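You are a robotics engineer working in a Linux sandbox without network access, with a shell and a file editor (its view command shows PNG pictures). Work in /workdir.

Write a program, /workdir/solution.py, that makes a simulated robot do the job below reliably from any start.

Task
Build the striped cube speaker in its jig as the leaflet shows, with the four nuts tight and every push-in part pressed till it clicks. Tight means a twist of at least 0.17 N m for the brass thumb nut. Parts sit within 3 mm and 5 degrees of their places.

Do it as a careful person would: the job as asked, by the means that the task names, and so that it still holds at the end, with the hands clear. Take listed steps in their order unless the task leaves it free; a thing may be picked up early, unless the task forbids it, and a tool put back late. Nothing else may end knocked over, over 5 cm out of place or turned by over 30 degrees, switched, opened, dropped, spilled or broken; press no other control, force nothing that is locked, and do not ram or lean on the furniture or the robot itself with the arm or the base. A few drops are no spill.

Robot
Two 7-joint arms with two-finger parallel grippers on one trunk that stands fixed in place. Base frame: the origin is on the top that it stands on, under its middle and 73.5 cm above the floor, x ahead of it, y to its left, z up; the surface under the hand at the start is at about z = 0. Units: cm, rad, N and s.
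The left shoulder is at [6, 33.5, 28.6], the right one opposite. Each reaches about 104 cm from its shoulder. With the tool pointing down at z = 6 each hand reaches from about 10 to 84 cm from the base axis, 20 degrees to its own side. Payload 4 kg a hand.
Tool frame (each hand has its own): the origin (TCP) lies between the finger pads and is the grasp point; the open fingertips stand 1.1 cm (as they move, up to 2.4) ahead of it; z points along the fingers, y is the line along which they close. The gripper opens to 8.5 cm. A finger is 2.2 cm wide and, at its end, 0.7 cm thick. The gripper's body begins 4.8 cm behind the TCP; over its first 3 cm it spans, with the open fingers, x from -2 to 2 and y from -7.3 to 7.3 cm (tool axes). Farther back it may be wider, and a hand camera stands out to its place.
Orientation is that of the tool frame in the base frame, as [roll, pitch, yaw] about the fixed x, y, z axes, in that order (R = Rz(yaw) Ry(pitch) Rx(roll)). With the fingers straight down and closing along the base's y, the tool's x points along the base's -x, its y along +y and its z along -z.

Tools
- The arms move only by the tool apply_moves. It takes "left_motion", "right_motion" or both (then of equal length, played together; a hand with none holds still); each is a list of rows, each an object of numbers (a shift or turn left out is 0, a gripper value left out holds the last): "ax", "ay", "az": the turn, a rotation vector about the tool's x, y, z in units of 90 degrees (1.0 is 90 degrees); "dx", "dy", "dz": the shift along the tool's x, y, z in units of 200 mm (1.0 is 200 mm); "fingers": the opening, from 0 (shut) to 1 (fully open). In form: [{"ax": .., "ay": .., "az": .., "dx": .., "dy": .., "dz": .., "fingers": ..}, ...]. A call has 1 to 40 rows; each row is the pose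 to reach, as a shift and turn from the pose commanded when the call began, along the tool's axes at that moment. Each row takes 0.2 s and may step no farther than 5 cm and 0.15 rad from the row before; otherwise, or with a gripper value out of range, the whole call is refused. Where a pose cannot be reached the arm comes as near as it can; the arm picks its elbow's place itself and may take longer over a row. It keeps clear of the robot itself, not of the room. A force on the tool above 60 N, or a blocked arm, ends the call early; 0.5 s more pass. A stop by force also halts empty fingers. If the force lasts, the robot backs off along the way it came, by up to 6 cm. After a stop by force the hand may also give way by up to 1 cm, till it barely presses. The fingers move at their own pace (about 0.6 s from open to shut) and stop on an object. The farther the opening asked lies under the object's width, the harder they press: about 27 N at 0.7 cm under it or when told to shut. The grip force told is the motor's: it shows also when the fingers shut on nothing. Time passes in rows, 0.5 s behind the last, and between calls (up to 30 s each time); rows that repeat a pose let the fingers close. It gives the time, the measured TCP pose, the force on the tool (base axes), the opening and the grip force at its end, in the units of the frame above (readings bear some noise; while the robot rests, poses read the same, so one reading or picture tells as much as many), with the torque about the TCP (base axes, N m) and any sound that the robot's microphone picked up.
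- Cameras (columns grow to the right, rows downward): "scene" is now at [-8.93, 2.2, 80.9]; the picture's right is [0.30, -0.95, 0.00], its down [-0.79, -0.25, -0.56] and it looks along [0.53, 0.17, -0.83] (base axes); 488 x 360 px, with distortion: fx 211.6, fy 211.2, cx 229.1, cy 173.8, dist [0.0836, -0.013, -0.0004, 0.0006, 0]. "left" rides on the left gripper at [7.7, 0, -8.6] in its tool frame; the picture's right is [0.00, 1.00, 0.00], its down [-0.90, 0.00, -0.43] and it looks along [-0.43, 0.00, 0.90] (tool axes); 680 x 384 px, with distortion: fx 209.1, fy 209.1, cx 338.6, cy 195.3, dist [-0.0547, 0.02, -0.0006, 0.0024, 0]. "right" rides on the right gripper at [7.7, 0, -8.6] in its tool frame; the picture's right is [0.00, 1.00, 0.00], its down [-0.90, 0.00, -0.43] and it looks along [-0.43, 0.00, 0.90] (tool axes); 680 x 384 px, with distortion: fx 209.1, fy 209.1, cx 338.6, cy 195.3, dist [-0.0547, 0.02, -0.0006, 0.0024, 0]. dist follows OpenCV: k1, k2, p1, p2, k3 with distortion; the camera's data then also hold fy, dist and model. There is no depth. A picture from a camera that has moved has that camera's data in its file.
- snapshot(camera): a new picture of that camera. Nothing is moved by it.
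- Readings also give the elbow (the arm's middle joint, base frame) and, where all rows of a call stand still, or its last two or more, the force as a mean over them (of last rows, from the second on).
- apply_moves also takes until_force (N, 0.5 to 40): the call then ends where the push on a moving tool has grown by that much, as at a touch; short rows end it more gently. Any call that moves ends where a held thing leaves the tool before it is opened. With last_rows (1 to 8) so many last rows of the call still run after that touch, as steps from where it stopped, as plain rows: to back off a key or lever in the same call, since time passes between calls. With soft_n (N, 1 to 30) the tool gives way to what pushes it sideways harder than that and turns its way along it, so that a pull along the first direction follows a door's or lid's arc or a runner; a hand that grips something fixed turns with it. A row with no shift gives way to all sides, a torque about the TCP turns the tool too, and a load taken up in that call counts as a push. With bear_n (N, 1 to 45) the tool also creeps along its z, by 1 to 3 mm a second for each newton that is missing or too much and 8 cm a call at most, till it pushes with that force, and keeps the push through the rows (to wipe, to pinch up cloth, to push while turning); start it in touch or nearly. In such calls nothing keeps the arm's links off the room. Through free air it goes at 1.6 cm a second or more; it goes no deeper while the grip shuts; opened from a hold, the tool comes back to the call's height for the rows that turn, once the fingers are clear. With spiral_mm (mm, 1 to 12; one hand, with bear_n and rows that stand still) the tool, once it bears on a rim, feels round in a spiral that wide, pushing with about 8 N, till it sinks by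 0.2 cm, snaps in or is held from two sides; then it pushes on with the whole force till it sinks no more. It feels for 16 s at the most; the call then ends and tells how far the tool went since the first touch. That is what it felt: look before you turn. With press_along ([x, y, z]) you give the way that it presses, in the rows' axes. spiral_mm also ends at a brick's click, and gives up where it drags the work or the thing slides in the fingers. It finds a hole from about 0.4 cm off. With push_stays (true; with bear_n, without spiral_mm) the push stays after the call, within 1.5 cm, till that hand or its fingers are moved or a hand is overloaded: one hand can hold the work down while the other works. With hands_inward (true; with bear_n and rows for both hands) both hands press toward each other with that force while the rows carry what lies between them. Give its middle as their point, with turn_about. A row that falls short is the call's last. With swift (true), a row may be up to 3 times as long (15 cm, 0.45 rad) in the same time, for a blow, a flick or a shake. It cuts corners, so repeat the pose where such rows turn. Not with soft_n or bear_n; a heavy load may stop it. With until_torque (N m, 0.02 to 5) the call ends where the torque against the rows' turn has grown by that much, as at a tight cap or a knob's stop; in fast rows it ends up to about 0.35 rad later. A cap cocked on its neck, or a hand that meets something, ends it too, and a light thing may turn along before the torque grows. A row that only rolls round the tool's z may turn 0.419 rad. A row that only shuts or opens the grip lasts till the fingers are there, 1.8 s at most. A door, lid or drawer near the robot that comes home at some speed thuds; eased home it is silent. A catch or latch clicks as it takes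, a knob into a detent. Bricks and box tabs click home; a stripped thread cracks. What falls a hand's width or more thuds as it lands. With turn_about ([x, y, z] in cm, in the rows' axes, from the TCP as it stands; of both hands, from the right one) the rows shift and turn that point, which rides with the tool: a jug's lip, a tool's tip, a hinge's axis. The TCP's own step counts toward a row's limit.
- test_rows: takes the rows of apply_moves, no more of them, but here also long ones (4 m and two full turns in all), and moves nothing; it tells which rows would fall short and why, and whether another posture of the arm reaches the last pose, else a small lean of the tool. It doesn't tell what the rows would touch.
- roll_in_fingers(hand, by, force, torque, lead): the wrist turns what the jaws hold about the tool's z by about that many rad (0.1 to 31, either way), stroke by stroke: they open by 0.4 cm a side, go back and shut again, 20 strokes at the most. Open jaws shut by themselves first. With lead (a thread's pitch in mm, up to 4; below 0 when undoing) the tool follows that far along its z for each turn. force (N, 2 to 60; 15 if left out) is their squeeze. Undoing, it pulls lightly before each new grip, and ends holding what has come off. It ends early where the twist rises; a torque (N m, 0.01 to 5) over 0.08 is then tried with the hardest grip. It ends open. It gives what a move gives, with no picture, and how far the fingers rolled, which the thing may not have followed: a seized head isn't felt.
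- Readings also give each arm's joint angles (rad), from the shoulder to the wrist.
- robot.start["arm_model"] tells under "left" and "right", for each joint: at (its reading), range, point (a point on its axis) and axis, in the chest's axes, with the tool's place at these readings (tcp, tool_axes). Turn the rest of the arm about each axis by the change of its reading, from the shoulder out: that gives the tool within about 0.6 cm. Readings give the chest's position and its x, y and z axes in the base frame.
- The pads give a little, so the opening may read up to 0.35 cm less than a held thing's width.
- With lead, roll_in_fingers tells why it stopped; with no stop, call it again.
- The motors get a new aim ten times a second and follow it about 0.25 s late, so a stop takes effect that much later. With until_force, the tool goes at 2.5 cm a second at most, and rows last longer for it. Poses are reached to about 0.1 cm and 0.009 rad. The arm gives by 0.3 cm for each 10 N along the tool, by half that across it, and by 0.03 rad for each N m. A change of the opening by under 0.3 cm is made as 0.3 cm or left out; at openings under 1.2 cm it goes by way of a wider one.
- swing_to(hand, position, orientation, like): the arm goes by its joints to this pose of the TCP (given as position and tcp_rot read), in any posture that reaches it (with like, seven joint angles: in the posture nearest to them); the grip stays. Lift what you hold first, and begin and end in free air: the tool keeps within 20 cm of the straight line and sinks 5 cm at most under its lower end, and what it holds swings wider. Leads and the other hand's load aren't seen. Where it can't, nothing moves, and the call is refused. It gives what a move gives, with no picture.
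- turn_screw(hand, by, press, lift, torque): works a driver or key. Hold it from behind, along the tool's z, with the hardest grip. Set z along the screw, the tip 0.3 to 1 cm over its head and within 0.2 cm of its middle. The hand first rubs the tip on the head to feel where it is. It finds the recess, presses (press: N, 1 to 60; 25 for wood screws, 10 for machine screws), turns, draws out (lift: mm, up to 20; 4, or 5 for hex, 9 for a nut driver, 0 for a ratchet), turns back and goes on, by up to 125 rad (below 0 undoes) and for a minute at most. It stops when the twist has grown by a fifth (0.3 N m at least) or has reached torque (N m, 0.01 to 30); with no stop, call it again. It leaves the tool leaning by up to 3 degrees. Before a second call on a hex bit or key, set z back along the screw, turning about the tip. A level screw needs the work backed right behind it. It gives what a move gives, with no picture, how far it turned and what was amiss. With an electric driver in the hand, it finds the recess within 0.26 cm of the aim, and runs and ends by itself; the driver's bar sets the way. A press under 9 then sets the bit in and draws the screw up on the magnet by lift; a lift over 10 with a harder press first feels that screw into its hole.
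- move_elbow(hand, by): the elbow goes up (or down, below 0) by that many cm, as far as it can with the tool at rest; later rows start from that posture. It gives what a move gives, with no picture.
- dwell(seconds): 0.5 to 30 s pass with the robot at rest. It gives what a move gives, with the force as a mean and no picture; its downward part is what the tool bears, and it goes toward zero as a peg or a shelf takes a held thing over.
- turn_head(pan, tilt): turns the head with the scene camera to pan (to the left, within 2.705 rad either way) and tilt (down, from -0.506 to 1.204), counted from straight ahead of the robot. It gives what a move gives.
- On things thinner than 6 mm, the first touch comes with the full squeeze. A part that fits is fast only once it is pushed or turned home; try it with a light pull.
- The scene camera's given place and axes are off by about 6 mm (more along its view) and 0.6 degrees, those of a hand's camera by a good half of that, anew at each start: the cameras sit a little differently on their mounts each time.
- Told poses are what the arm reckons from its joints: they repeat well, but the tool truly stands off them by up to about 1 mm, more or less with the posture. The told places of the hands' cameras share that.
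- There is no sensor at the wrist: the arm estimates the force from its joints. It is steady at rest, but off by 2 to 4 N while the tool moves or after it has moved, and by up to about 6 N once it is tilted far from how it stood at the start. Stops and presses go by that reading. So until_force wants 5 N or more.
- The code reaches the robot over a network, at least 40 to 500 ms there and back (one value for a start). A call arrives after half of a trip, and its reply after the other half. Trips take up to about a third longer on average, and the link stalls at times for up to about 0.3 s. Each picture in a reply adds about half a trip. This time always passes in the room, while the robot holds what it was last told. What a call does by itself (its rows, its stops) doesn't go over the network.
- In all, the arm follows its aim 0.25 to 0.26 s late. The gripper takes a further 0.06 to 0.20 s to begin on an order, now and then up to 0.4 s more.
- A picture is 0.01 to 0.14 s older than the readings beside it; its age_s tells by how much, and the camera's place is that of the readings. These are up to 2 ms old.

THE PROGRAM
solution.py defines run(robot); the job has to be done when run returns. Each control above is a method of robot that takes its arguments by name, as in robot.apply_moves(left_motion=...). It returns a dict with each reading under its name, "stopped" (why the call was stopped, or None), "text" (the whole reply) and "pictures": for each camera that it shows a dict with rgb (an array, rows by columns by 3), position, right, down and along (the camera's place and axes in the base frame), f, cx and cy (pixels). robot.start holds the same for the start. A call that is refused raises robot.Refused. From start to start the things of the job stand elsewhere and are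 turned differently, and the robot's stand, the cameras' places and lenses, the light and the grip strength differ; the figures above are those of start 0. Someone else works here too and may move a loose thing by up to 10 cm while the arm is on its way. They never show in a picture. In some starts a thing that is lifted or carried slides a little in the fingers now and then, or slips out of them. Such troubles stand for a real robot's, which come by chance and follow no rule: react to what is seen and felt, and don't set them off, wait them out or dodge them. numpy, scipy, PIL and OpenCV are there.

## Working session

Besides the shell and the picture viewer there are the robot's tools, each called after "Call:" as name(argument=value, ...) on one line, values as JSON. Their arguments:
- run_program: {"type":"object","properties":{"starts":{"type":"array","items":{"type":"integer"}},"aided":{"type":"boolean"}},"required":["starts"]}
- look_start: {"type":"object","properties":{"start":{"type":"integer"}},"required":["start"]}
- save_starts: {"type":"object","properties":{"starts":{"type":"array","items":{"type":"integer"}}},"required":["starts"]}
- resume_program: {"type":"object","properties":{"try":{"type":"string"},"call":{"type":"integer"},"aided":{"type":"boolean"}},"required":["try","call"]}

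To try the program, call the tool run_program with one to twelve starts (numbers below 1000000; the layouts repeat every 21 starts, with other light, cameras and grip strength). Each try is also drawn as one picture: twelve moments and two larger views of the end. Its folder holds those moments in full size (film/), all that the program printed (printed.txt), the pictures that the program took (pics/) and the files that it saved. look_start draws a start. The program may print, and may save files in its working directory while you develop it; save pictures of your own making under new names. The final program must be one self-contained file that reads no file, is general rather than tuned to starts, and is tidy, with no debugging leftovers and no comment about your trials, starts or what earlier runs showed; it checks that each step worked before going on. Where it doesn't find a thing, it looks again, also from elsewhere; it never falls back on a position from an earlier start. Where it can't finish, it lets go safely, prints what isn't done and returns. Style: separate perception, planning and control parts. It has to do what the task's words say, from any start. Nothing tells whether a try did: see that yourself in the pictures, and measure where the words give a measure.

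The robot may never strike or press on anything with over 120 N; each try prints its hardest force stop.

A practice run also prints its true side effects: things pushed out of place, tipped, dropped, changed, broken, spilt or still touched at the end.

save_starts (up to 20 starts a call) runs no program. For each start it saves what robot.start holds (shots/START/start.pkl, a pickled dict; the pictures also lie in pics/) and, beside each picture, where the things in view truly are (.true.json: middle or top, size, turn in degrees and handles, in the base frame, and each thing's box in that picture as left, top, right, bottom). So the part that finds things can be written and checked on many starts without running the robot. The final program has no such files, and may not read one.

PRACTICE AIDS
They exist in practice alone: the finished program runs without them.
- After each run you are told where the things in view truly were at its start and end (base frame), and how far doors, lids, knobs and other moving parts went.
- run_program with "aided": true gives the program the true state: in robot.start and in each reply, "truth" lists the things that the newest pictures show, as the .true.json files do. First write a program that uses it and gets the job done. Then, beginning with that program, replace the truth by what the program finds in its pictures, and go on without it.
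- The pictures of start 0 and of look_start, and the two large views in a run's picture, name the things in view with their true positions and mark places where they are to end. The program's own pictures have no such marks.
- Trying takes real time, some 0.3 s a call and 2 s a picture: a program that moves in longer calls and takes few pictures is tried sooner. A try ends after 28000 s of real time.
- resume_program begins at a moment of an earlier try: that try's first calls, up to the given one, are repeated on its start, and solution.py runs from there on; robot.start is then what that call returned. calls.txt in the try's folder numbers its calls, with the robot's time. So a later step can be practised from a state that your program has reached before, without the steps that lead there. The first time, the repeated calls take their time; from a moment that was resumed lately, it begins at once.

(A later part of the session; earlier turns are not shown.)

```bash
cd /workdir && cat src/40_scene.py src/50_reach.py src/52_grasp.py
```

```text
# ======================================================================================
# Perception: what is known of the bench.
# ======================================================================================

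PLATES = [kind for kind in KIT if kind.half[0] == HALF_PLATE]


class Scene:
    """built: the parts in the jig, from the base up.  loose: the others, the latest finds first."""

    def __init__(self):
        self.camera = Camera()
        self.built, self.loose = [], []

    @property
    def host(self):
        """The topmost plate in the jig, from which the next seat is measured."""
        return [part for part in self.built if part.kind in PLATES][-1]

    def seat(self, step):
        return self.host.pose @ pose_of(step.spot)

    def obstacles(self, without=None):
        return np.vstack([np.zeros((0, 3))] + [part.top for part in self.built + self.loose if part is not without])

    def unbuilt(self, kind):
        return KIT[kind] - sum(part.kind is kind for part in self.built)

    def lying(self, kind):
        return [part for part in self.loose if part.kind is kind]

    def calibrate(self, views):
        """Finds the base and the plates, and fits the camera's mount to them.  False without a base."""
        top_view, plates = TopView(views), []
        for kind in PLATES:
            plates += top_view.find(kind, KIT[kind], plates, least=0.08)
        if len(plates) < 3 or plates[0].kind is not BASE:
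            return False
        fit_poses(plates, views, reaches=(8, 6, 4, 3), mount_slack=LOOSE_MOUNT)
        plates = [part for part in plates if refine_lying(part, views) > 0.4 or part.kind is BASE]
        fit_poses(plates, views, reaches=(2, 1.5), mount_slack=LOOSE_MOUNT)
        self.built, self.loose = plates[:1], plates[1:]
        return agreement(BASE.edges, self.host.pose, views) > 0.4

    def discover(self, views, around=None, span=12):
        """Adds the parts that the views show where none was known."""
        region = (TABLE_X, TABLE_Y) if around is None else [(middle - span, middle + span) for middle in around[:2, 3]]
        top_view = TopView(views, *region)
        for kind in KIT:
            if self.unbuilt(kind):
                self.loose[:0] = recognise(top_view, kind, self.unbuilt(kind), self.built + self.loose)

    def confirm(self, part, views):
        """Refits a loose part; forgets it if the views don't show it there."""
        trial = Part(part.kind, part.pose)
        settle_on_edges(trial, views, 0.7)
        fit_poses([trial], views)
        if is_shown(trial, views):
            part.pose = trial.pose
        else:
            self.loose.remove(part)
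        return part in self.loose

    def add_built(self, part):
        self.built.append(part)
        if not self.unbuilt(part.kind):
            self.loose = [other for other in self.loose if other.kind is not part.kind]


def is_shown(part, views):
    return agreement(part.kind.edges, part.pose, views) > 0.45 and colour_share(part, views) > 0.3


def refit(part, views, slack, reaches=(5, 3, 2, 1.5)):
    """A copy of the part, moved onto the edges in the views."""
    copy = Part(part.kind, part.pose)
    fit_poses([copy], views, slack, reaches)
    return copy


def misfit(part, seat):
    """How far the part is from its seat: sideways, upward and in tilt."""
    local = inverse(seat) @ part.pose
    spots = np.array([(x, y, 0) for x, y in ROD_SPOTS]) if part.kind.hole else part.kind.outline * bool(part.kind.period)
    return norm((apply(local, spots) - spots)[:, :2], 1).max(), local[2, 3], tilt_of(local)
# ======================================================================================
# Planning: what the left arm reaches, and its ways through free space.
# ======================================================================================

SHOULDER = np.array([6.0, 33.5, 28.6])
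UPPER_ARM, FOREARM, WRIST_TO_TCP = 42.08, 31.43, 31.0
NEAREST, EASY_REACH, FARTHEST = 25.5, 72.0, 73.2  # of the wrist from the shoulder
COLUMN_RADIUS = 6.0
LEAFLET_SIDE = -0.5  # the leaflets stand to the right of this y


def wrist_of(tool):
    return tool[:3, 3] - WRIST_TO_TCP * tool[:3, 2] - SHOULDER


def posture(tool):
    """The joint angles that reach this pose with the elbow up."""
    wrist = wrist_of(tool)
    azimuth = np.arctan2(wrist[1], wrist[0])
    elbow = np.arccos(np.clip((wrist @ wrist - UPPER_ARM ** 2 - FOREARM ** 2) / (2 * UPPER_ARM * FOREARM), -1, 1))
    lift = np.arctan2(norm(wrist[:2]), wrist[2]) - np.arctan2(FOREARM * np.sin(elbow), UPPER_ARM + FOREARM * np.cos(elbow))
    rest = (flat_pose(0, 0, 0, azimuth) @ pose_of(turn=(0, lift + elbow, 0))).T @ tool
    twist = wrap(np.arctan2(rest[1, 2], rest[0, 2]), PI)
    rest = flat_pose(0, 0, 0, -twist) @ rest
    return np.array([-azimuth, lift, 0, elbow, twist, np.arctan2(rest[0, 2], rest[2, 2]),
                     np.arctan2(-rest[1, 0], -rest[1, 1])])


def reachable(tool, farthest=EASY_REACH):
    joints = posture(tool)
    return (NEAREST <= norm(wrist_of(tool)) <= farthest and abs(joints[4]) < 1.0 and abs(joints[5]) < 1.95
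            and abs(joints[6]) < 2.8 and polar(tool)[3] > -1.52 * PI)


def within_reach(tool):
    """The pose, leaned about its TCP by the least that brings it into easy reach."""
    yaw, lean = yaw_and_lean(tool)
    outward = (tool[:2, 3] - SHOULDER[:2]) / norm(tool[:2, 3] - SHOULDER[:2])
    for extra in np.arange(0, 1, 0.02):
        leaned = tool_pose(tool[:3, 3], yaw, lean + extra * outward * np.sign(norm(wrist_of(tool)) - 50))
        if NEAREST <= norm(wrist_of(leaned)) <= EASY_REACH and wrist_of(leaned)[:2] @ outward > 12:
            break
    return leaned


def polar(tool):
    """Coordinates in which a straight way keeps the wrist in reach and its last joint in range."""
    wrist = wrist_of(tool)
    azimuth = np.arctan2(wrist[1], wrist[0])
    yaw, lean = yaw_and_lean(tool)
    return np.array([norm(wrist[:2]), azimuth, tool[2, 3], azimuth - (azimuth - yaw) % (2 * PI), *lean])


def arc_between(start, goal):
    """The way from start to goal round the shoulder, as a function of its share from 0 to 1."""
    first, last = polar(start), polar(goal)

    def pose_at(share):
        radius, azimuth, z, yaw, *lean = first + share * (last - first)
        tool = tool_pose((0, 0, z), yaw, lean)
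        tool[:2, 3] = SHOULDER[:2] + radius * np.array([np.cos(azimuth), np.sin(azimuth)]) + WRIST_TO_TCP * tool[:2, 2]
        return tool
    return pose_at


def line_between(start, goal):
    step = inverse(start) @ goal
    return lambda share: start @ pose_of(share * step[:3, 3], share * turn_of(step))


def column_planes(hull, up):
    """The faces of a hull and all that lies over it, scaled so that they tell level distances."""
    planes = np.unique(ConvexHull(np.vstack([hull, hull + 40 * up])).equations.round(5), axis=0)
    return planes / np.maximum(norm(np.cross(planes[:, :3], up), 1), 0.05)[:, None]


@lru_cache(maxsize=512)
def hand_planes(opening, up):
    return [column_planes(hull, np.array(up)) for hull in hand_hulls(opening)]


def clearance(tool, opening, obstacles, load=None):
    """The level gap that the hand, and its load, keeps from the obstacles when it comes down to this pose."""
    local = apply(inverse(tool), obstacles)
    local = local[(abs(local[:, :2]) < 16).all(1)]
    local = np.vstack([local.T, np.ones(len(local))])
    bodies = hand_planes(round(opening, 2), tuple(tool[2, :3].round(2)))
    if load is not None:
        bodies = bodies + [column_planes(load, tool[2, :3])]
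    return min((planes @ local).max(0).min(initial=9.0) for planes in bodies)


def fits_room(tool, opening):
    """Whether the hand keeps off the table, the leaflets and the arm's own column."""
    hulls = [apply(tool, hull) for hull in hand_hulls(opening)]
    points = np.vstack(hulls)
    low = points[points[:, 2] < 30]
    return (np.vstack(hulls[2:])[:, 2].min() > 0.4 and low[:, 1].min(initial=9) > LEAFLET_SIDE
            and norm(low[:, :2] - SHOULDER[:2], 1).min(initial=9) > COLUMN_RADIUS)


def route(start, goal, opening, obstacles, load=None):
    """Ways up, across and down, no higher than it takes to pass over the obstacles."""
    for z in np.arange(max(start[2, 3], goal[2, 3]), 40, 1.5):
        ends = [end if end[2, 3] == z and norm(wrist_of(end)) < FARTHEST else
                within_reach(shifted(end, (z - end[2, 3]) * UP)) for end in (start, goal)]
        across = arc_between(*ends)
        if all(clearance(shifted(across(share), -1.0 * UP), opening, obstacles, load) > 0.8
               for share in np.linspace(0, 1, 21)):
            break
    return [arc_between(start, ends[0]), across, arc_between(ends[1], goal)]
# ======================================================================================
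# Planning: how to take hold of a part so that it can also be put where it belongs.
# ======================================================================================

PICK_SLACK, RELEASE_SLACK = 1.2, 0.5  # by how much the fingers stand wider than the part
LEANS = (0, 0.1, 0.2, 0.3, 0.45, 0.6, 0.75, 0.9)
LEAST_GAP, GOOD_GAP = 0.1, 0.7


@dataclass
class Transfer:
    """grasp: the tool's pose in the part's frame.  goal: the part's pose when it is let go."""
    grasp: np.ndarray
    goal: np.ndarray
    merit: float


def grasps(kind, lean):
    """Tool poses in the part's frame, leaned about the line along which the fingers close."""
    tip_z = max(kind.tip_height, 0.25 + FINGER_HALF_WIDTH * np.sin(lean))
    ahead = (kind.height - tip_z + FINGER_HALF_WIDTH * np.sin(lean)) * np.tan(lean) / 2
    if kind.hole:
        turns, sides = np.arange(4) * PI / 2, np.array([1, -1]) * (kind.hole + HALF_PLATE) / 2
    else:
        turns, sides = (-PI / 2, PI / 2) if kind.period else np.arange(24) * PI / 12, [0]
    return [flat_pose(0, 0, 0, turn) @ tool_pose((sign * ahead, side, tip_z), 0, (sign * lean, 0))
            @ pose_of((0, 0, -tip_reach(kind.width)))
            for turn in turns for side in sides for sign in ((1, -1) if lean else (1,))]


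def equal_turns(kind):
    """Turns of a part that make no difference to the speaker."""
    return np.arange(-12, 12) * PI / 12 if not kind.period else np.arange(-2, 2) * PI / 2 if kind.period < PI else [0.0]


def pose_merit(tool, opening, obstacles, farthest=EASY_REACH):
    """Higher for more room round the hand and an easier posture; None where it can't go."""
    if not (reachable(tool, farthest) and fits_room(tool, opening)):
        return None
    gap = clearance(tool, opening, obstacles)
    return min(gap, GOOD_GAP) + 0.03 * min(gap, 3) - 0.03 * abs(polar(tool)[3] + 2.6) if gap > LEAST_GAP else None


def possible_picks(part, lean, obstacles):
    merits = [(pose_merit(part.pose @ grasp, part.kind.width + PICK_SLACK, obstacles), grasp)
              for grasp in grasps(part.kind, lean)]
    return sorted((pair for pair in merits if pair[0] is not None), key=lambda pair: -pair[0])


def plan_transfer(part, seat, obstacles):
    """The best way to bring the part from where it lies to its seat in one grip, or None."""
    kind, options = part.kind, []
    known = {}

    def place_merit(tool):
        key = (tool.round(3) + 0.0).tobytes()
        if key not in known:
            known[key] = pose_merit(tool, kind.width + RELEASE_SLACK, obstacles, FARTHEST)
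        return known[key]

    for lean in LEANS[:3] if kind.hole else LEANS[:1]:
        for merit, grasp in possible_picks(part, lean, obstacles):
            for turn in equal_turns(kind):
                for drop in (0.0, 0.3, 0.6) if kind.hole else (0.0,):
                    goal = seat @ flat_pose(0, 0, drop, turn)
                    placing = place_merit(goal @ grasp)
                    if placing is not None:
                        swing = abs(polar(goal @ grasp)[3] - polar(part.pose @ grasp)[3])
                        cost = 3 * lean + 0.5 * drop + 0.01 * swing + 0.2 * abs(turn) * bool(kind.period)
                        options.append(Transfer(grasp, goal, merit + placing - cost))
    return max(options, key=lambda option: option.merit, default=None)


def free_spots(part, obstacles):
    """Poses on the open table for this part, the nearest first."""
    spots = corners(np.arange(20, 90, 2.0), np.arange(8, 35.1 - max(part.kind.half), 1.5), [0])
    spots = spots[norm(spots[:, :2] - SHOULDER[:2], 1) > NEAREST + 3]
    yaws = [0.0, PI / 2, -PI / 2] if part.kind.hole else [0.0 if part.kind.period else yaw_of(part.pose)]
    margin = 1.0 if part.kind.hole else 2.8
    for yaw in yaws:
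        for spot in spots[np.argsort(norm(spots - part.pose[:3, 3], 1))]:
            pose = flat_pose(*spot, yaw)
            if outline_distance(part.kind, apply(inverse(pose), obstacles)).min() > margin:
                yield pose


def plan_staging(part, seat, obstacles):
    """A way to move the part, with a leaning hand if need be, to where it can be gripped for its seat."""
    kind, options = part.kind, []
    picks = [(merit - lean, grasp) for lean in LEANS for merit, grasp in possible_picks(part, lean, obstacles)]
    picks = sorted(picks, key=lambda pair: -pair[0])[:6]
    for pose in free_spots(part, obstacles) if picks else ():
        for merit, grasp in picks:
            if (pose_merit(pose @ grasp, kind.width + PICK_SLACK, obstacles) or 0) > 0.5:
                onward = plan_transfer(Part(kind, pose), seat, obstacles)
                if onward:
                    options.append(Transfer(grasp, pose, merit + onward.merit - 0.01 * gap_between(pose, part.pose)))
                break
        if len(options) > (25 if kind.hole else 2):
            break
    return max(options, key=lambda option: option.merit, default=None)


def viewpoint(x, y, z, yaw, lean=(0, 0)):
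    return within_reach(tool_pose((x, y, z), yaw, lean))


SURVEY = [(30, 24, 22, -PI / 2), (50, 24, 22, -PI / 2), (68, 22, 22, -PI / 2), (80, 20, 22, -PI, (0.5, 0)),
          (62, 18, 20, -PI), (52, 16, 19, -0.8), (45, 26, 19, -1.5 * PI), (42, 16, 19, -PI), (30, 12, 22, -PI / 2),
          (26, 20, 22, -PI), (24, 33, 18, -1.45 * PI)]


def viewpoints_round(pose):
    """Tool poses from which the camera looks down on this place and its surroundings."""
    x, y, z = pose[:3, 3]
    y, height = np.clip(y, 9, 40), max(18.5, z + 9)
    return [viewpoint(max(x - 3, 20), y, height, -PI), viewpoint(max(x, 22), y + 1, height, -PI / 2)]
```

```bash
cd /workdir && cat src/60_arm.py src/70_hand.py src/80_job.py dev/hooks.py dev/rp.py dev/r2.py dev/L.sh
```

```text
# ======================================================================================
# Control: the arm's moves.
# ======================================================================================

ROW_SHIFT, ROW_TURN, ROWS_PER_CALL = 3.0, 0.09, 21
TOUCH = 6.0  # N


class Setback(Exception):
    """A step didn't go as planned, and is to be taken up afresh."""


def sample_way(way, row_shift=ROW_SHIFT):
    """Poses along a way, one for each row, that start and end gently."""
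    marks = [way(share) for share in np.linspace(0, 1, 13)]
    steps = [inverse(before) @ after for before, after in zip(marks, marks[1:])]
    rows = 12 * max(max(norm(step[:3, 3]) / row_shift, norm(turn_of(step)) / ROW_TURN) for step in steps)
    if rows < 0.003:
        return []
    shares = np.linspace(0, 1, int(np.ceil(rows)) + 1)[1:]
    return [way(share * share * (3 - 2 * share)) for share in shares]


class Arm:
    def __init__(self, robot, side):
        self.robot, self.side, self.reply = robot, side, robot.start
        self.sounds = []

    def reading(self, name):
        return self.reply[f"{self.side}_{name}"]

    @property
    def pose(self):
        return pose_of(self.reading("position"), Rotation.from_euler("xyz", self.reading("tcp_rot")).as_rotvec())

    @property
    def opening(self):
        return self.reading("opening")

    def call(self, control, **arguments):
        """Calls one of the robot's controls, and tells why it was stopped, if it was."""
        try:
            self.reply = getattr(self.robot, control)(**arguments)
        except self.robot.Refused as refusal:
            raise Setback(f"the robot refused a move: {refusal}") from refusal
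        self.sounds.append(str(self.reply.get("heard") or ""))
        return self.reply["stopped"]

    def play(self, poses, opening=None, **options):
        """Moves through the poses; tells why it stopped short, if it did."""
        start = self.pose
        for first in range(0, len(poses), ROWS_PER_CALL):
            batch, rows = poses[first:first + ROWS_PER_CALL], []
            for pose in batch:
                step = inverse(start) @ pose
                values = [*step[:3, 3] / 20, *turn_of(step) / (PI / 2)]
                rows.append(dict(zip(("dx", "dy", "dz", "ax", "ay", "az"), map(float, values))))
                if opening is not None:
                    rows[-1]["fingers"] = float(np.clip(opening / FULL_OPENING, 0, 1))
            stopped = self.call("apply_moves", **{f"{self.side}_motion": rows}, **options)
            if stopped:
                return stopped
            start = batch[-1]
        return None

    def follow(self, ways, opening=None, row_shift=ROW_SHIFT):
        """A move through free space."""
        poses = [pose for way in ways for pose in sample_way(way, row_shift)] or [self.pose]
        stopped = self.play(poses + poses[-1:], opening)
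        if stopped:
            raise Setback(f"a move was {stopped}")

    def move_straight(self, goal, opening=None, row_shift=ROW_SHIFT):
        self.follow([line_between(self.pose, goal)], opening, row_shift)

    def rise(self, height, row_shift=ROW_SHIFT):
        self.move_straight(shifted(self.pose, height * UP), None, row_shift)

    def feel(self, goal, row_shift=0.45):
        """Moves straight and slowly towards the goal; True if it touched something on the way."""
        way = line_between(self.pose, goal)
        count = int(np.ceil(norm((goal - self.pose)[:3, 3]) / row_shift + 1e-6))
        return bool(self.play([way(share) for share in np.linspace(0, 1, count + 1)[1:]], until_force=TOUCH))

    def set_fingers(self, opening):
        self.play([self.pose], opening)

    def bear_down(self, force, rows=5, **options):
        down = -self.pose[2, :3]
        return self.play([self.pose] * rows, bear_n=force, press_along=down.tolist(), **options)

    def swing(self, goal, like):
        orientation = Rotation.from_matrix(goal[:3, :3]).as_euler("xyz")
        self.call("swing_to", hand=self.side, position=goal[:3, 3].tolist(), orientation=orientation.tolist(),
                  like=[float(angle) for angle in like])

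    def lift_elbow(self):
        """The elbow sags sideways over many moves; this brings it back up."""
        if abs(self.reading("joint angles")[2]) > 0.3:
            self.call("move_elbow", hand=self.side, by=15.0)

    def heard_click(self):
        return any(word in sound for sound in self.sounds for word in ("snap", "click"))
# ======================================================================================
# Control: looking, taking and putting, each checked by sight and touch.
# ======================================================================================

LOOK_BACK = 6.5  # how far the hand stands back from a grasp to look at the part
HELD_SMALL = (0.3, 0.05, 0.02, 0.003, 0.003, 0.1)


class Handler:
    """The left arm at work on the scene.  held: the part in the fingers; grasp: the tool's pose in its frame."""

    def __init__(self, robot, scene):
        self.robot, self.scene = robot, scene
        self.arm = Arm(robot, "left")
        self.held = self.grasp = None

    def look(self):
        picture = self.robot.snapshot(camera="left")["pictures"]["left"]
        return View(self.scene.camera, picture, self.arm.opening)

    def travel(self, goal, opening=None):
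        load = None
        if self.held:
            outline = self.held.kind.outline[::3]
            load = apply(inverse(self.grasp), np.vstack([outline, outline + self.held.kind.height * UP]))
        widest = max(self.arm.opening, opening or 0)
        self.arm.follow(route(self.arm.pose, goal, widest, self.scene.obstacles(), load), opening)
        self.check_hold()

    def look_from(self, viewpoints):
        views = []
        for tool in viewpoints:
            self.travel(tool)
            views.append(self.look())
        return views

    def survey(self):
        return self.look_from(viewpoint(*place) for place in SURVEY)

    def check_hold(self):
        if self.held and self.arm.opening < self.held.kind.width - 0.7:
            lost, self.held = self.held, None
            raise Setback(f"the {lost.kind.name} slipped out of the fingers")

    def take(self, part, grasp):
        """Looks at the part from close by, grips it, and measures how it sits in the fingers."""
        kind, scene = part.kind, self.scene
        self.travel(within_reach(part.pose @ grasp @ pose_of((0, 0, -LOOK_BACK))), kind.width + PICK_SLACK)
        self.arm.lift_elbow()
        views = [self.look()]
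        found = scene.confirm(part, views)
        scene.discover(views, part.pose)
        if not found:
            raise Setback(f"the {kind.name} isn't where it was")
        tool = part.pose @ grasp
        if clearance(tool, kind.width + PICK_SLACK, scene.obstacles(part)) < 0:
            raise Setback(f"something lies in the way at the {kind.name}")
        self.arm.move_straight(tool @ pose_of((0, 0, -min(kind.height + 0.8, 4.5))))
        if self.arm.feel(tool) and norm((self.arm.pose - tool)[:3, 3]) > 0.3:
            raise Setback(f"the fingers met something on the way to the {kind.name}")
        self.arm.set_fingers(kind.width - 0.4 if kind is FELT else 0)
        if not -0.6 < self.arm.opening - kind.width < 0.45:
            self.arm.set_fingers(kind.width + PICK_SLACK)
            raise Setback(f"the fingers didn't close on the {kind.name}")
        view = self.look()
        between = view.tool @ inverse(grasp)
        squared = flat_pose(*between[:2, 3], part.pose[2, 3], yaw_of(between))
        gripped = refit(Part(kind, squared), [view], LYING)
        scene.loose.remove(part)
        self.held, self.grasp = gripped, inverse(gripped.pose) @ view.tool
        dbg('take', kind.name, 'off', (inverse(self.grasp) - inverse(grasp))[:3, 3], 'agree', agreement(kind.edges, gripped.pose, [view]), 'w', self.arm.opening, truth_of(gripped))  #dbg
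        self.arm.rise(1.5, row_shift=0.8)
        self.check_hold()

    def measure_hold(self):
        """Where the held part is now, by a new picture."""
        view = self.look()
        expected = Part(self.held.kind, view.tool @ inverse(self.grasp))
        self.held = refit(expected, [view], FREE if expected.kind.hole else (0.3, 0.3, 0.03, 0.003, 0.003, 0.1))
        self.grasp = inverse(self.held.pose) @ view.tool
        d = inverse(expected.pose) @ self.held.pose  #dbg
        dbg('hold', 'moved', d[:3, 3], turn_of(d) * 100, 'agree', agreement(self.held.kind.edges, self.held.pose, [view]), truth_of(self.held))  #dbg
        if not is_shown(self.held, [view]):
            raise Setback(f"the {self.held.kind.name} doesn't sit in the fingers as it should")
        return view

    def line_up(self, goal, tolerance):
        """Brings the held part to this pose, by looking and correcting."""
        for _ in range(5):
            view = self.measure_hold()
            sideways, upward, tilt = misfit(self.held, goal)
            dbg('  misfit', sideways, upward, tilt)  #dbg
            if sideways < tolerance and abs(upward) < 0.2 and tilt < 0.02:
                return
            self.arm.move_straight(goal @ self.grasp @ inverse(view.tool) @ self.arm.pose, row_shift=1.0)
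            self.check_hold()

    def height_over(self, pose):
        return (self.arm.pose @ inverse(self.grasp))[2, 3] - pose[2, 3]

    def lower_to(self, z_pose, beyond=0.0):
        """Feels straight down till the held part is level with this pose; tells how high it stayed."""
        self.arm.feel(shifted(self.arm.pose, -(self.height_over(z_pose) + beyond) * UP))
        self.check_hold()
        return self.height_over(z_pose)

    def let_go(self, slack=RELEASE_SLACK):
        """Opens the fingers and draws them back; gives the part as it was left."""
        part = Part(self.held.kind, self.arm.pose @ inverse(self.grasp))
        self.held = None
        self.arm.set_fingers(max(self.arm.opening, part.kind.width) + slack)
        self.arm.move_straight(self.arm.pose @ pose_of((0, 0, -min(part.kind.height + 0.6, 3))), row_shift=1.0)
        return part

    def put_down(self, pose):
        """Sets the held part on the table."""
        self.travel(shifted(pose, 1.0 * UP) @ self.grasp)
        self.lower_to(pose, beyond=0.15)
        part = self.let_go(PICK_SLACK)
        part.pose = flat_pose(*part.pose[:2, 3], 0, yaw_of(part.pose))
        self.scene.loose.insert(0, part)
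# ======================================================================================
# The job.
# ======================================================================================

ATTEMPTS = 8
PARKED = tool_pose((35, -35, 42), PI / 2), (0, -0.05, 0, 1.55, 0, 1.65, -1.5)


class Builder(Handler):
    def prepare(self):
        """Clears the right arm away and surveys the bench."""
        other = Arm(self.robot, "right")
        other.rise(PARKED[0][2, 3] - other.pose[2, 3])
        other.swing(*PARKED)
        first = viewpoint(*SURVEY[0])
        self.arm.swing(first, posture(first))
        views = self.survey()
        if not self.scene.calibrate(views):
            raise Setback("the jig wasn't found")
        self.scene.discover(views)
        dbg('survey', [(p.kind.name, p.pose[:2, 3].round(1).tolist()) for p in self.scene.built + self.scene.loose])  #dbg

    def find(self, kind, last_seen):
        """A loose part of this kind, looking about if none is known."""
        if not self.scene.lying(kind) and last_seen is not None:
            self.scene.discover(self.look_from(viewpoints_round(last_seen)), last_seen, 20)
        if not self.scene.lying(kind):
            self.scene.discover(self.survey())
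        if not self.scene.lying(kind):
            raise Setback(f"no {kind.name} was found")
        return min(self.scene.lying(kind), key=lambda part: max(0, abs(norm(part.pose[:2, 3] - SHOULDER[:2]) - 48) - 18))

    def fetch(self, step):
        """Takes a part for this step in a grip that suits its seat; gives the pose in which to let go of it."""
        for _ in range(3):
            part = self.find(step.kind, self.last_seen)
            self.last_seen = part.pose
            seat, obstacles = self.scene.seat(step), self.scene.obstacles(part)
            transfer = plan_transfer(part, seat, obstacles)
            if transfer:
                self.take(part, transfer.grasp)
                return transfer.goal
            staging = plan_staging(part, seat, obstacles)
            if not staging:
                break
            self.take(part, staging.grasp)
            self.put_down(staging.goal)
        raise Setback(f"no way to grip the {step.kind.name} was found")

    def insert(self, step, goal):
        seat = self.scene.seat(step)
        hover = shifted(goal, (seat[2, 3] + step.entry + 0.4 - goal[2, 3]) * UP)
        self.travel(shifted(hover, 0.8 * UP) @ self.grasp)
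        self.line_up(hover, 0.06 if step.kind.hole else 0.04)
        self.arm.sounds.clear()
        gap = self.lower_to(goal, beyond=0.0 if step.kind.hole else 0.3)
        dbg('  lowered', gap, self.arm.reply['stopped'])  #dbg
        if step.kind.hole:
            if gap > 0.4:
                self.arm.rise(1.0)
                raise Setback(f"the {step.kind.name} caught on the rods")
        elif step.fixing == "screwed":
            self.screw(goal)
        else:
            if gap > step.entry - 0.2:
                self.arm.bear_down(20 if step.fixing == "pushed" else 8, spiral_mm=3)
                dbg('  spiral', self.height_over(goal), self.arm.reply['stopped'], self.arm.sounds)  #dbg
            for force in (12, 20, 30) if step.fixing == "pushed" else ():
                if not self.arm.heard_click():
                    self.arm.bear_down(force)
                    dbg('  bear', force, self.height_over(goal), self.arm.reply['stopped'], self.arm.sounds)  #dbg
        return self.let_go()

    def screw(self, goal):
        for _ in range(3):
            stopped = self.arm.call("roll_in_fingers", hand="left", by=31.0, force=15.0, torque=0.25, lead=1.0)
            dbg('  roll', self.height_over(goal), stopped, self.arm.reply['text'][-300:])  #dbg
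            if stopped:
                break

    def inspect(self, step, part):
        seat = self.scene.seat(step)
        views = self.look_from(viewpoints_round(self.scene.host.pose))
        level = flat_pose(*part.pose[:2, 3], seat[2, 3], yaw_of(part.pose))
        seen = refit(Part(part.kind, level), views, FREE)
        dbg('inspect', part.kind.name, (seen.pose - seat)[:3, 3], tilt_of(seen.pose), 'agree', agreement(seen.kind.edges, seen.pose, views), colour_share(seen, views), truth_of(seen))  #dbg
        if not is_shown(seen, views):
            raise Setback(f"the {part.kind.name} isn't seen in its place")
        part.pose = level
        if part.kind.hole:
            part.pose = refit(part, views, LYING).pose
            part.pose = part.pose @ flat_pose(0, 0, 0, -PI / 2 * round((yaw_of(part.pose) - yaw_of(seat)) / (PI / 2)))
        else:
            self.scene.host.pose = refit(self.scene.host, views, LYING, (2, 1.5)).pose
        self.scene.add_built(part)

    def carry_out(self, step):
        self.last_seen = None
        for _ in range(ATTEMPTS):
            try:
                self.inspect(step, self.insert(step, self.fetch(step)))
                return True
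            except Setback as setback:
                print(f"{step.kind.name}: {setback}")
                if self.held:
                    self.put_down(self.last_seen)
                else:
                    self.arm.move_straight(self.arm.pose @ pose_of((0, 0, -3)))
        return False


def run(robot):
    builder = Builder(robot, Scene())
    builder.prepare()
    for step in LEAFLET:
        if not builder.carry_out(step):
            print("not done:", step.kind.name)
            return
# ---- development hooks (stripped from the final program) ----
import pickle as _pk, traceback as _tb
_LOG = {'f': None, 't': 0, 'n': 0, 'truth': [], 'rec': []}
_NM={'driver board':'birch driver board','front plate':'walnut front plate','battery':'battery pack','amplifier':'amplifier module','cone driver':'white cone driver','thumb nut':'brass thumb nut','tweeter':'copper dome tweeter','knob':'aluminium knob','button':'power button','grille':'round grille'}
def _fmt(a):
    if isinstance(a, np.ndarray): return str(np.round(a, 2).tolist())
    if isinstance(a, float): return f'{a:.3f}'
    return str(a)
def dbg(*a):
    if _LOG['f']: _LOG['f'].write(f"{_LOG['n']:4d} {_LOG['t']:6.0f} " + ' '.join(map(_fmt, a)) + '\n'); _LOG['f'].flush()
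def truth_of(part):
    c = apply(part.pose, [0, 0, {'front plate': 1.0, 'tweeter': .9}.get(part.kind.name, part.kind.height / 2)])
    T = [t for t in _LOG['truth'] if t['name'] == _NM.get(part.kind.name, part.kind.name)]
    if not T: return ''
    t = min(T, key=lambda t: norm(c - t['centre']))
    return f"TRUTH-est {np.round(t['centre'] - c, 2).tolist()} yaw {t['yaw']} tilt {t['tilt']}"
class _Spy:
    def __init__(s, r): s.r = r; s.start = r.start; s.Refused = r.Refused
    def __getattr__(s, n):
        def f(**k):
            try: r = getattr(s.r, n)(**k)
            except s.r.Refused as e:
                _LOG['rec'].append((n, k, str(e))); dbg('   # REFUSED', n, e); raise
            _LOG['n'] += 1; _LOG['t'] = r.get('time', _LOG['t'])
            if r.get('truth'): _LOG['truth'] = r['truth']
            q = dict(r); q['pictures'] = {c: {a: b for a, b in p.items() if a != 'rgb'} for c, p in (r.get('pictures') or {}).items()}
            _LOG['rec'].append((n, k, q))
            if n != 'snapshot' and 'left_position' in r:
                o = {a: (len(b) if a.endswith('motion') else b) for a, b in k.items() if a not in ('press_along', 'like', 'hand', 'position', 'orientation')}
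                dbg('   #', n[:5], *[f'{a[:7]}={b}' for a, b in o.items()], r['left_position'], 'w', r['left_opening'], 'F', r['left_contact_force'], 'T', r['left_torque'][2], 'q', np.array(r['left_joint angles']), r.get('heard') or '', (r['stopped'] or '')[:130])
            return r
        return f
_run = run
def run(robot):
    global print
    _LOG.update(f=open('log.txt', 'w'), rec=[('start', {}, {k: v for k, v in robot.start.items() if k != 'pictures'})], n=0)
    import builtins
    print = lambda *a: (dbg('PRINT', *a), builtins.print(*[str(x)[:150] for x in a]))
    try: _run(_Spy(robot))
    except Exception: dbg(_tb.format_exc()); builtins.print(_tb.format_exc()[-500:])
    finally: _pk.dump(_LOG['rec'], open('rec.pkl', 'wb'))
"""replay(run, upto): runs the try's own solution.py against its recorded replies; returns module globals + builder"""
import pickle,glob,cv2,numpy as np,sys,os,gc
class Stop(BaseException): pass
def record(run):
    rec=pickle.load(open(f'/workdir/runs/{run}/rec.pkl','rb'));n=0;out=[]
    for name,k,r in rec[1:]:
        if not isinstance(r,str): n+=1
        out.append((n,name,k,r))
    F=sorted(glob.glob(f'/workdir/runs/{run}/pics/*_left.png'),key=lambda a:int(os.path.basename(a).split('_')[0]))[1:]
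    for f,o in zip(F,[o for o in out if o[1]=='snapshot']): o[3]['file']=f
    return rec[0][2],out
def picture(run,n,r):
    p=dict(r['pictures']['left']);p['rgb']=cv2.imread(r['file'])[...,::-1].copy();return p
class Fake:
    class Refused(Exception): pass
    def __init__(s,run,upto): s.run=run;s.start,s.rec=record(run);s.i=0;s.upto=upto
    def __getattr__(s,name):
        def f(**k):
            if s.i>=len(s.rec) or s.rec[s.i][0]>s.upto: raise Stop()
            n,nm,kk,r=s.rec[s.i];s.i+=1
            if nm!=name: print('DIVERGED at',n,nm,name);raise Stop()
            if isinstance(r,str): raise s.Refused(r)
            r=dict(r)
            if name=='snapshot': r['pictures']={'left':picture(s.run,n,r)}
            s.G['_LOG']['n']=n
            if r.get('truth'): s.G['_LOG']['truth']=r['truth']
            return r
        return f
def replay(run,upto=10**9,src=None,quiet=True):
    G={'__name__':'sol'};import types;m=types.ModuleType('sol');sys.modules['sol']=m;G=m.__dict__
    exec(compile(open(src or f'/workdir/runs/{run}/solution.py').read(),'sol','exec'),G)
    if quiet: G['print']=lambda *a:None
    else: G['_LOG']['f']=sys.stdout
    fk=Fake(run,upto);fk.G=G;keep=[];B=G['Builder'];init=B.__init__
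    def spy(s,*a): keep.append(s);init(s,*a)
    B.__init__=spy
    try: G['_run'](fk)
    except Stop: pass
    except Exception as e: print('EXC',repr(e))
    return m,keep[0]
from dv import *
import rp,t4
def view_at(run,n,cam):
    s,rec=rp.record(run);w=8.5
    for k,name,a,r in rec:
        if isinstance(r,dict) and 'left_opening' in r: w=r['left_opening']
        if k==n: return View(cam,rp.picture(run,n,r),w)
def over(v,parts,k=2,ext=None):
    im=cv2.resize(v.rgb,None,fx=k,fy=k,interpolation=cv2.INTER_CUBIC).clip(0,255).astype(np.uint8)
    for p in parts:
        for u in visible_edges(v,p.kind.edges,p.pose)[1]: cv2.circle(im,tuple(int(round(((a+.5)*k-.5)*16)) for a in u),14,(0,255,255),-1,cv2.LINE_AA,4)
    return im
KN={k.name:k for k in KIT}
if __name__=='__main__':
    m,b=rp.replay('014_start0',314);cam=Camera();cam.mount=b.scene.camera.mount
    pickle.dump((cam.mount,b.held.pose),open('x.pkl','wb'))
    v=view_at('014_start0',314,cam);p=Part(FRONT,b.held.pose)
    a=over(v,[p],3)[150:900,560:1500]
    c=cv2.resize(view_at('014_start0',118,cam).rgb[130:255,260:420],None,fx=6,fy=6,interpolation=cv2.INTER_CUBIC)
    save('a',np.hstack([a,c]).astype(float))
    for run,n,k,xy in(('014_start0',118,PORT,(31.05,23)),('014_start0',259,BOARD,(37.6,12))):
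        v=view_at(run,n,cam);q=Part(k,flat_pose(*xy,0,-.17));settle_on_edges(q,[v],.7);fit_poses([q],[v]);print(q.pose[:2,3],agreement(k.edges,q.pose,[v]),colour_share(q,[v]))
#!/bin/bash
# L.sh run from to  : log lines by call number
awk -v a=$2 -v b=$3 '$1>=a && $1<=b' /workdir/runs/$1/log.txt | sed 's/, /,/g; s/TRUTH-est/T/; s/stopped in row//; s/(left hand)//; s/the force on the tool changed.*/FORCE/; s/left_mo=//; s/  */ /g; s/; the commanded pose.*//' | { if [ -z "$4" ]; then sed 's/ q \[[^]]*\]//'; else cat; fi; } | cut -c1-${W:-210}
```

```bash
cd /workdir && ls runs/ | tail -5 && ls runs/014_start3 && grep -v '#' runs/014_start3/log.txt | cut -c1-190 | tail -75
```

```text
013_start18
013_start19
014_start0
014_start1
014_start3
calls.txt
film
film.png
log.txt
pics
printed.txt
rec.pkl
solution.py
 173    326 hold moved [-0.0, -0.0, 0.0] [-0.02, -0.04, 0.0] agree 1.000 TRUTH-est [0.04, -0.03, -0.05] yaw -180.0 tilt 0
 173    326   misfit 0.115 0.002 0.004
 175    327 hold moved [-0.0, 0.0, 0.01] [0.02, 0.16, -0.05] agree 0.983 TRUTH-est [0.05, -0.04, -0.0] yaw 180.0 tilt 0
 175    327   misfit 0.085 -0.049 0.007
 177    329 hold moved [0.0, -0.0, -0.0] [-0.01, -0.06, 0.01] agree 0.975 TRUTH-est [0.07, -0.08, -0.04] yaw 180.0 tilt 0
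 177    329   misfit 0.040 0.086 0.005
 179    335   lowered 0.277 stopped in row 2 (left hand): the force on the tool changed by as much as was asked; the commanded pose now lies on the row's line, as far along as the tool got
 186    348 inspect walnut ring [-0.02, -0.01, 0.04] 0.006 agree 0.922 0.984 TRUTH-est [0.12, -0.06, 0.01] yaw 180.0 tilt 0
 192    360 take birch ring off [0.09, 0.11, -0.24] agree 0.830 w 1.370 TRUTH-est [0.0, 0.09, 0.05] yaw -164.0 tilt 0
 205    380 take birch ring off [0.09, 0.09, -0.2] agree 0.897 w 1.270 TRUTH-est [0.01, -0.02, 0.05] yaw -180.0 tilt 0
 208    386 hold moved [-0.05, 0.02, 0.06] [0.25, 0.22, -0.18] agree 0.992 TRUTH-est [0.04, -0.02, -0.04] yaw 180.0 tilt 0
 208    386   misfit 0.129 0.687 0.004
 210    387 hold moved [0.0, -0.0, -0.01] [0.02, -0.04, 0.01] agree 0.983 TRUTH-est [0.06, -0.02, -0.1] yaw 180.0 tilt 0
 210    387   misfit 0.051 0.044 0.006
 211    392   lowered 0.263 stopped in row 19 (left hand): the force on the tool changed by as much as was asked; the commanded pose now lies on the row's line, as far along as the tool got
 218    405 inspect birch ring [0.0, -0.0, 0.08] 0.008 agree 0.940 0.910 TRUTH-est [0.12, -0.05, -0.03] yaw 180.0 tilt 0
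 225    418 take walnut ring off [-0.01, 0.04, -0.28] agree 0.990 w 1.370 TRUTH-est [0.07, 0.11, 0.06] yaw 174.0 tilt 0
 238    438 take walnut ring off [0.07, 0.09, -0.13] agree 0.855 w 1.270 TRUTH-est [0.07, 0.01, 0.05] yaw 180.0 tilt 0
 241    444 hold moved [-0.04, 0.02, 0.05] [0.34, -0.02, 0.03] agree 0.983 TRUTH-est [-0.0, -0.0, -0.09] yaw 180.0 tilt 0
 241    444   misfit 0.086 0.639 0.003
 243    445 hold moved [-0.0, 0.0, 0.0] [0.05, 0.09, 0.04] agree 0.983 TRUTH-est [0.08, -0.03, -0.02] yaw 180.0 tilt 0
 243    445   misfit 0.060 -0.030 0.003
 245    446 hold moved [0.0, -0.0, -0.01] [-0.06, -0.08, 0.02] agree 0.983 TRUTH-est [0.09, -0.06, -0.02] yaw 180.0 tilt 0
 245    446   misfit 0.061 0.067 0.003
 247    447 hold moved [-0.01, 0.0, 0.01] [0.02, 0.18, -0.03] agree 0.983 TRUTH-est [0.1, -0.08, -0.05] yaw 180.0 tilt 1
 247    447   misfit 0.101 -0.002 0.006
 249    449 hold moved [0.01, -0.0, -0.01] [0.02, -0.18, 0.06] agree 1.000 TRUTH-est [0.1, -0.03, -0.02] yaw 180.0 tilt 0
 249    449   misfit 0.056 -0.032 0.004
 250    452   lowered 0.202 None
 256    465 inspect walnut ring [0.0, 0.07, 0.06] 0.003 agree 0.912 0.950 TRUTH-est [0.13, -0.11, -0.01] yaw 180.0 tilt 0
 263    477 take driver board off [0.08, 0.12, -0.26] agree 0.929 w 3.890 TRUTH-est [0.16, -0.11, -0.01] yaw 179.0 tilt 0
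 266    481 hold moved [0.01, -0.01, 0.02] [0.21, 0.21, -0.06] agree 0.964 TRUTH-est [0.14, -0.08, -0.07] yaw 180.0 tilt 0
 266    481   misfit 0.157 0.563 0.010
 268    483 hold moved [-0.0, 0.0, 0.0] [0.01, 0.02, 0.01] agree 0.946 TRUTH-est [0.07, -0.02, -0.01] yaw 180.0 tilt 0
 268    483   misfit 0.100 0.100 0.006
 270    484 hold moved [0.0, -0.0, 0.0] [0.1, 0.04, -0.01] agree 0.982 TRUTH-est [0.11, -0.05, -0.03] yaw -180.0 tilt 0
 270    484   misfit 0.096 -0.076 0.004
 272    485 hold moved [-0.0, 0.0, -0.0] [-0.03, -0.0, 0.0] agree 0.955 TRUTH-est [0.11, -0.06, -0.0] yaw 180.0 tilt 0
 272    485   misfit 0.070 -0.005 0.005
 274    486 hold moved [-0.0, 0.0, -0.0] [-0.07, -0.04, 0.01] agree 0.946 TRUTH-est [0.08, -0.1, 0.0] yaw 180.0 tilt 0
 274    486   misfit 0.058 -0.009 0.004
 275    489   lowered 0.228 None
 281    498 inspect driver board [0.0, -0.02, 0.04] 0.005 agree 0.968 0.962 TRUTH-est [0.13, -0.08, -0.05] yaw -180.0 tilt 0
 287    508 take cone driver off [0.08, 0.01, -0.2] agree 0.976 w 5.520 TRUTH-est [0.09, 0.02, -0.0] yaw -176.0 tilt 0
 290    513 hold moved [-0.0, -0.0, 0.0] [-0.03, 0.02, -0.01] agree 0.976 TRUTH-est [0.12, -0.04, 0.01] yaw 154.0 tilt 0
 290    513   misfit 0.195 0.487 0.006
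 292    515 hold moved [0.0, -0.0, 0.0] [-0.01, 0.04, 0.01] agree 0.964 TRUTH-est [0.14, -0.03, -0.02] yaw 154.0 tilt 0
 292    515   misfit 0.049 0.111 0.004
 294    516 hold moved [-0.0, -0.0, -0.0] [-0.02, 0.02, -0.0] agree 0.976 TRUTH-est [0.18, -0.05, 0.04] yaw 154.0 tilt 0
 294    516   misfit 0.057 -0.047 0.008
 296    517 hold moved [-0.0, -0.0, 0.0] [-0.02, 0.02, -0.0] agree 0.964 TRUTH-est [0.09, -0.07, -0.07] yaw 154.0 tilt 0
 296    517   misfit 0.060 0.059 0.005
 298    518 hold moved [0.0, 0.0, -0.0] [-0.02, 0.01, -0.01] agree 0.976 TRUTH-est [0.1, -0.04, -0.05] yaw 154.0 tilt 0
 298    518   misfit 0.052 -0.061 0.005
 300    522   lowered 0.185 stopped in row 9 (left hand): the force on the tool changed by as much as was asked; the commanded pose now lies on the row's line, as far along as the tool got
 301    524   bear 12 0.165 None ['', '']
 302    526   bear 20 0.176 None ['', '', '']
 303    527   bear 30 0.046 None ['', '', '', '']
 309    538 inspect cone driver [0.09, 0.12, 0.07] 0.008 agree 0.951 1.000 TRUTH-est [0.04, -0.08, -0.08] yaw 153.0 tilt 0
 315    548 take front plate off [0.09, -0.07, -0.21] agree 0.899 w 3.790 TRUTH-est [0.13, -0.07, -0.01] yaw -162.0 tilt 0
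 318    554 hold moved [-0.0, 0.01, 0.02] [-0.32, 0.0, 0.26] agree 0.899 TRUTH-est [0.17, -0.05, -0.04] yaw 180.0 tilt 0
 318    554   misfit 0.130 0.630 0.007
 320    555 hold moved [0.0, -0.0, 0.01] [0.16, -0.05, -0.06] agree 0.899 TRUTH-est [0.12, -0.01, -0.03] yaw 180.0 tilt 0
 320    555   misfit 0.059 0.024 0.004
 321    557   lowered -0.003 None
 327    565 inspect front plate [0.02, 0.02, 0.02] 0.006 agree 0.887 0.959 TRUTH-est [0.12, -0.08, -0.03] yaw 180.0 tilt 0
 327    565 PRINT thumb nut: no way to grip the thumb nut was found
 328    567 PRINT thumb nut: no way to grip the thumb nut was found
 329    568 PRINT thumb nut: no way to grip the thumb nut was found
 330    570 PRINT thumb nut: no way to grip the thumb nut was found
 331    571 PRINT thumb nut: no way to grip the thumb nut was found
 332    572 PRINT thumb nut: no way to grip the thumb nut was found
 333    574 PRINT thumb nut: no way to grip the thumb nut was found
 334    575 PRINT thumb nut: no way to grip the thumb nut was found
 335    576 PRINT not done: thumb nut
```

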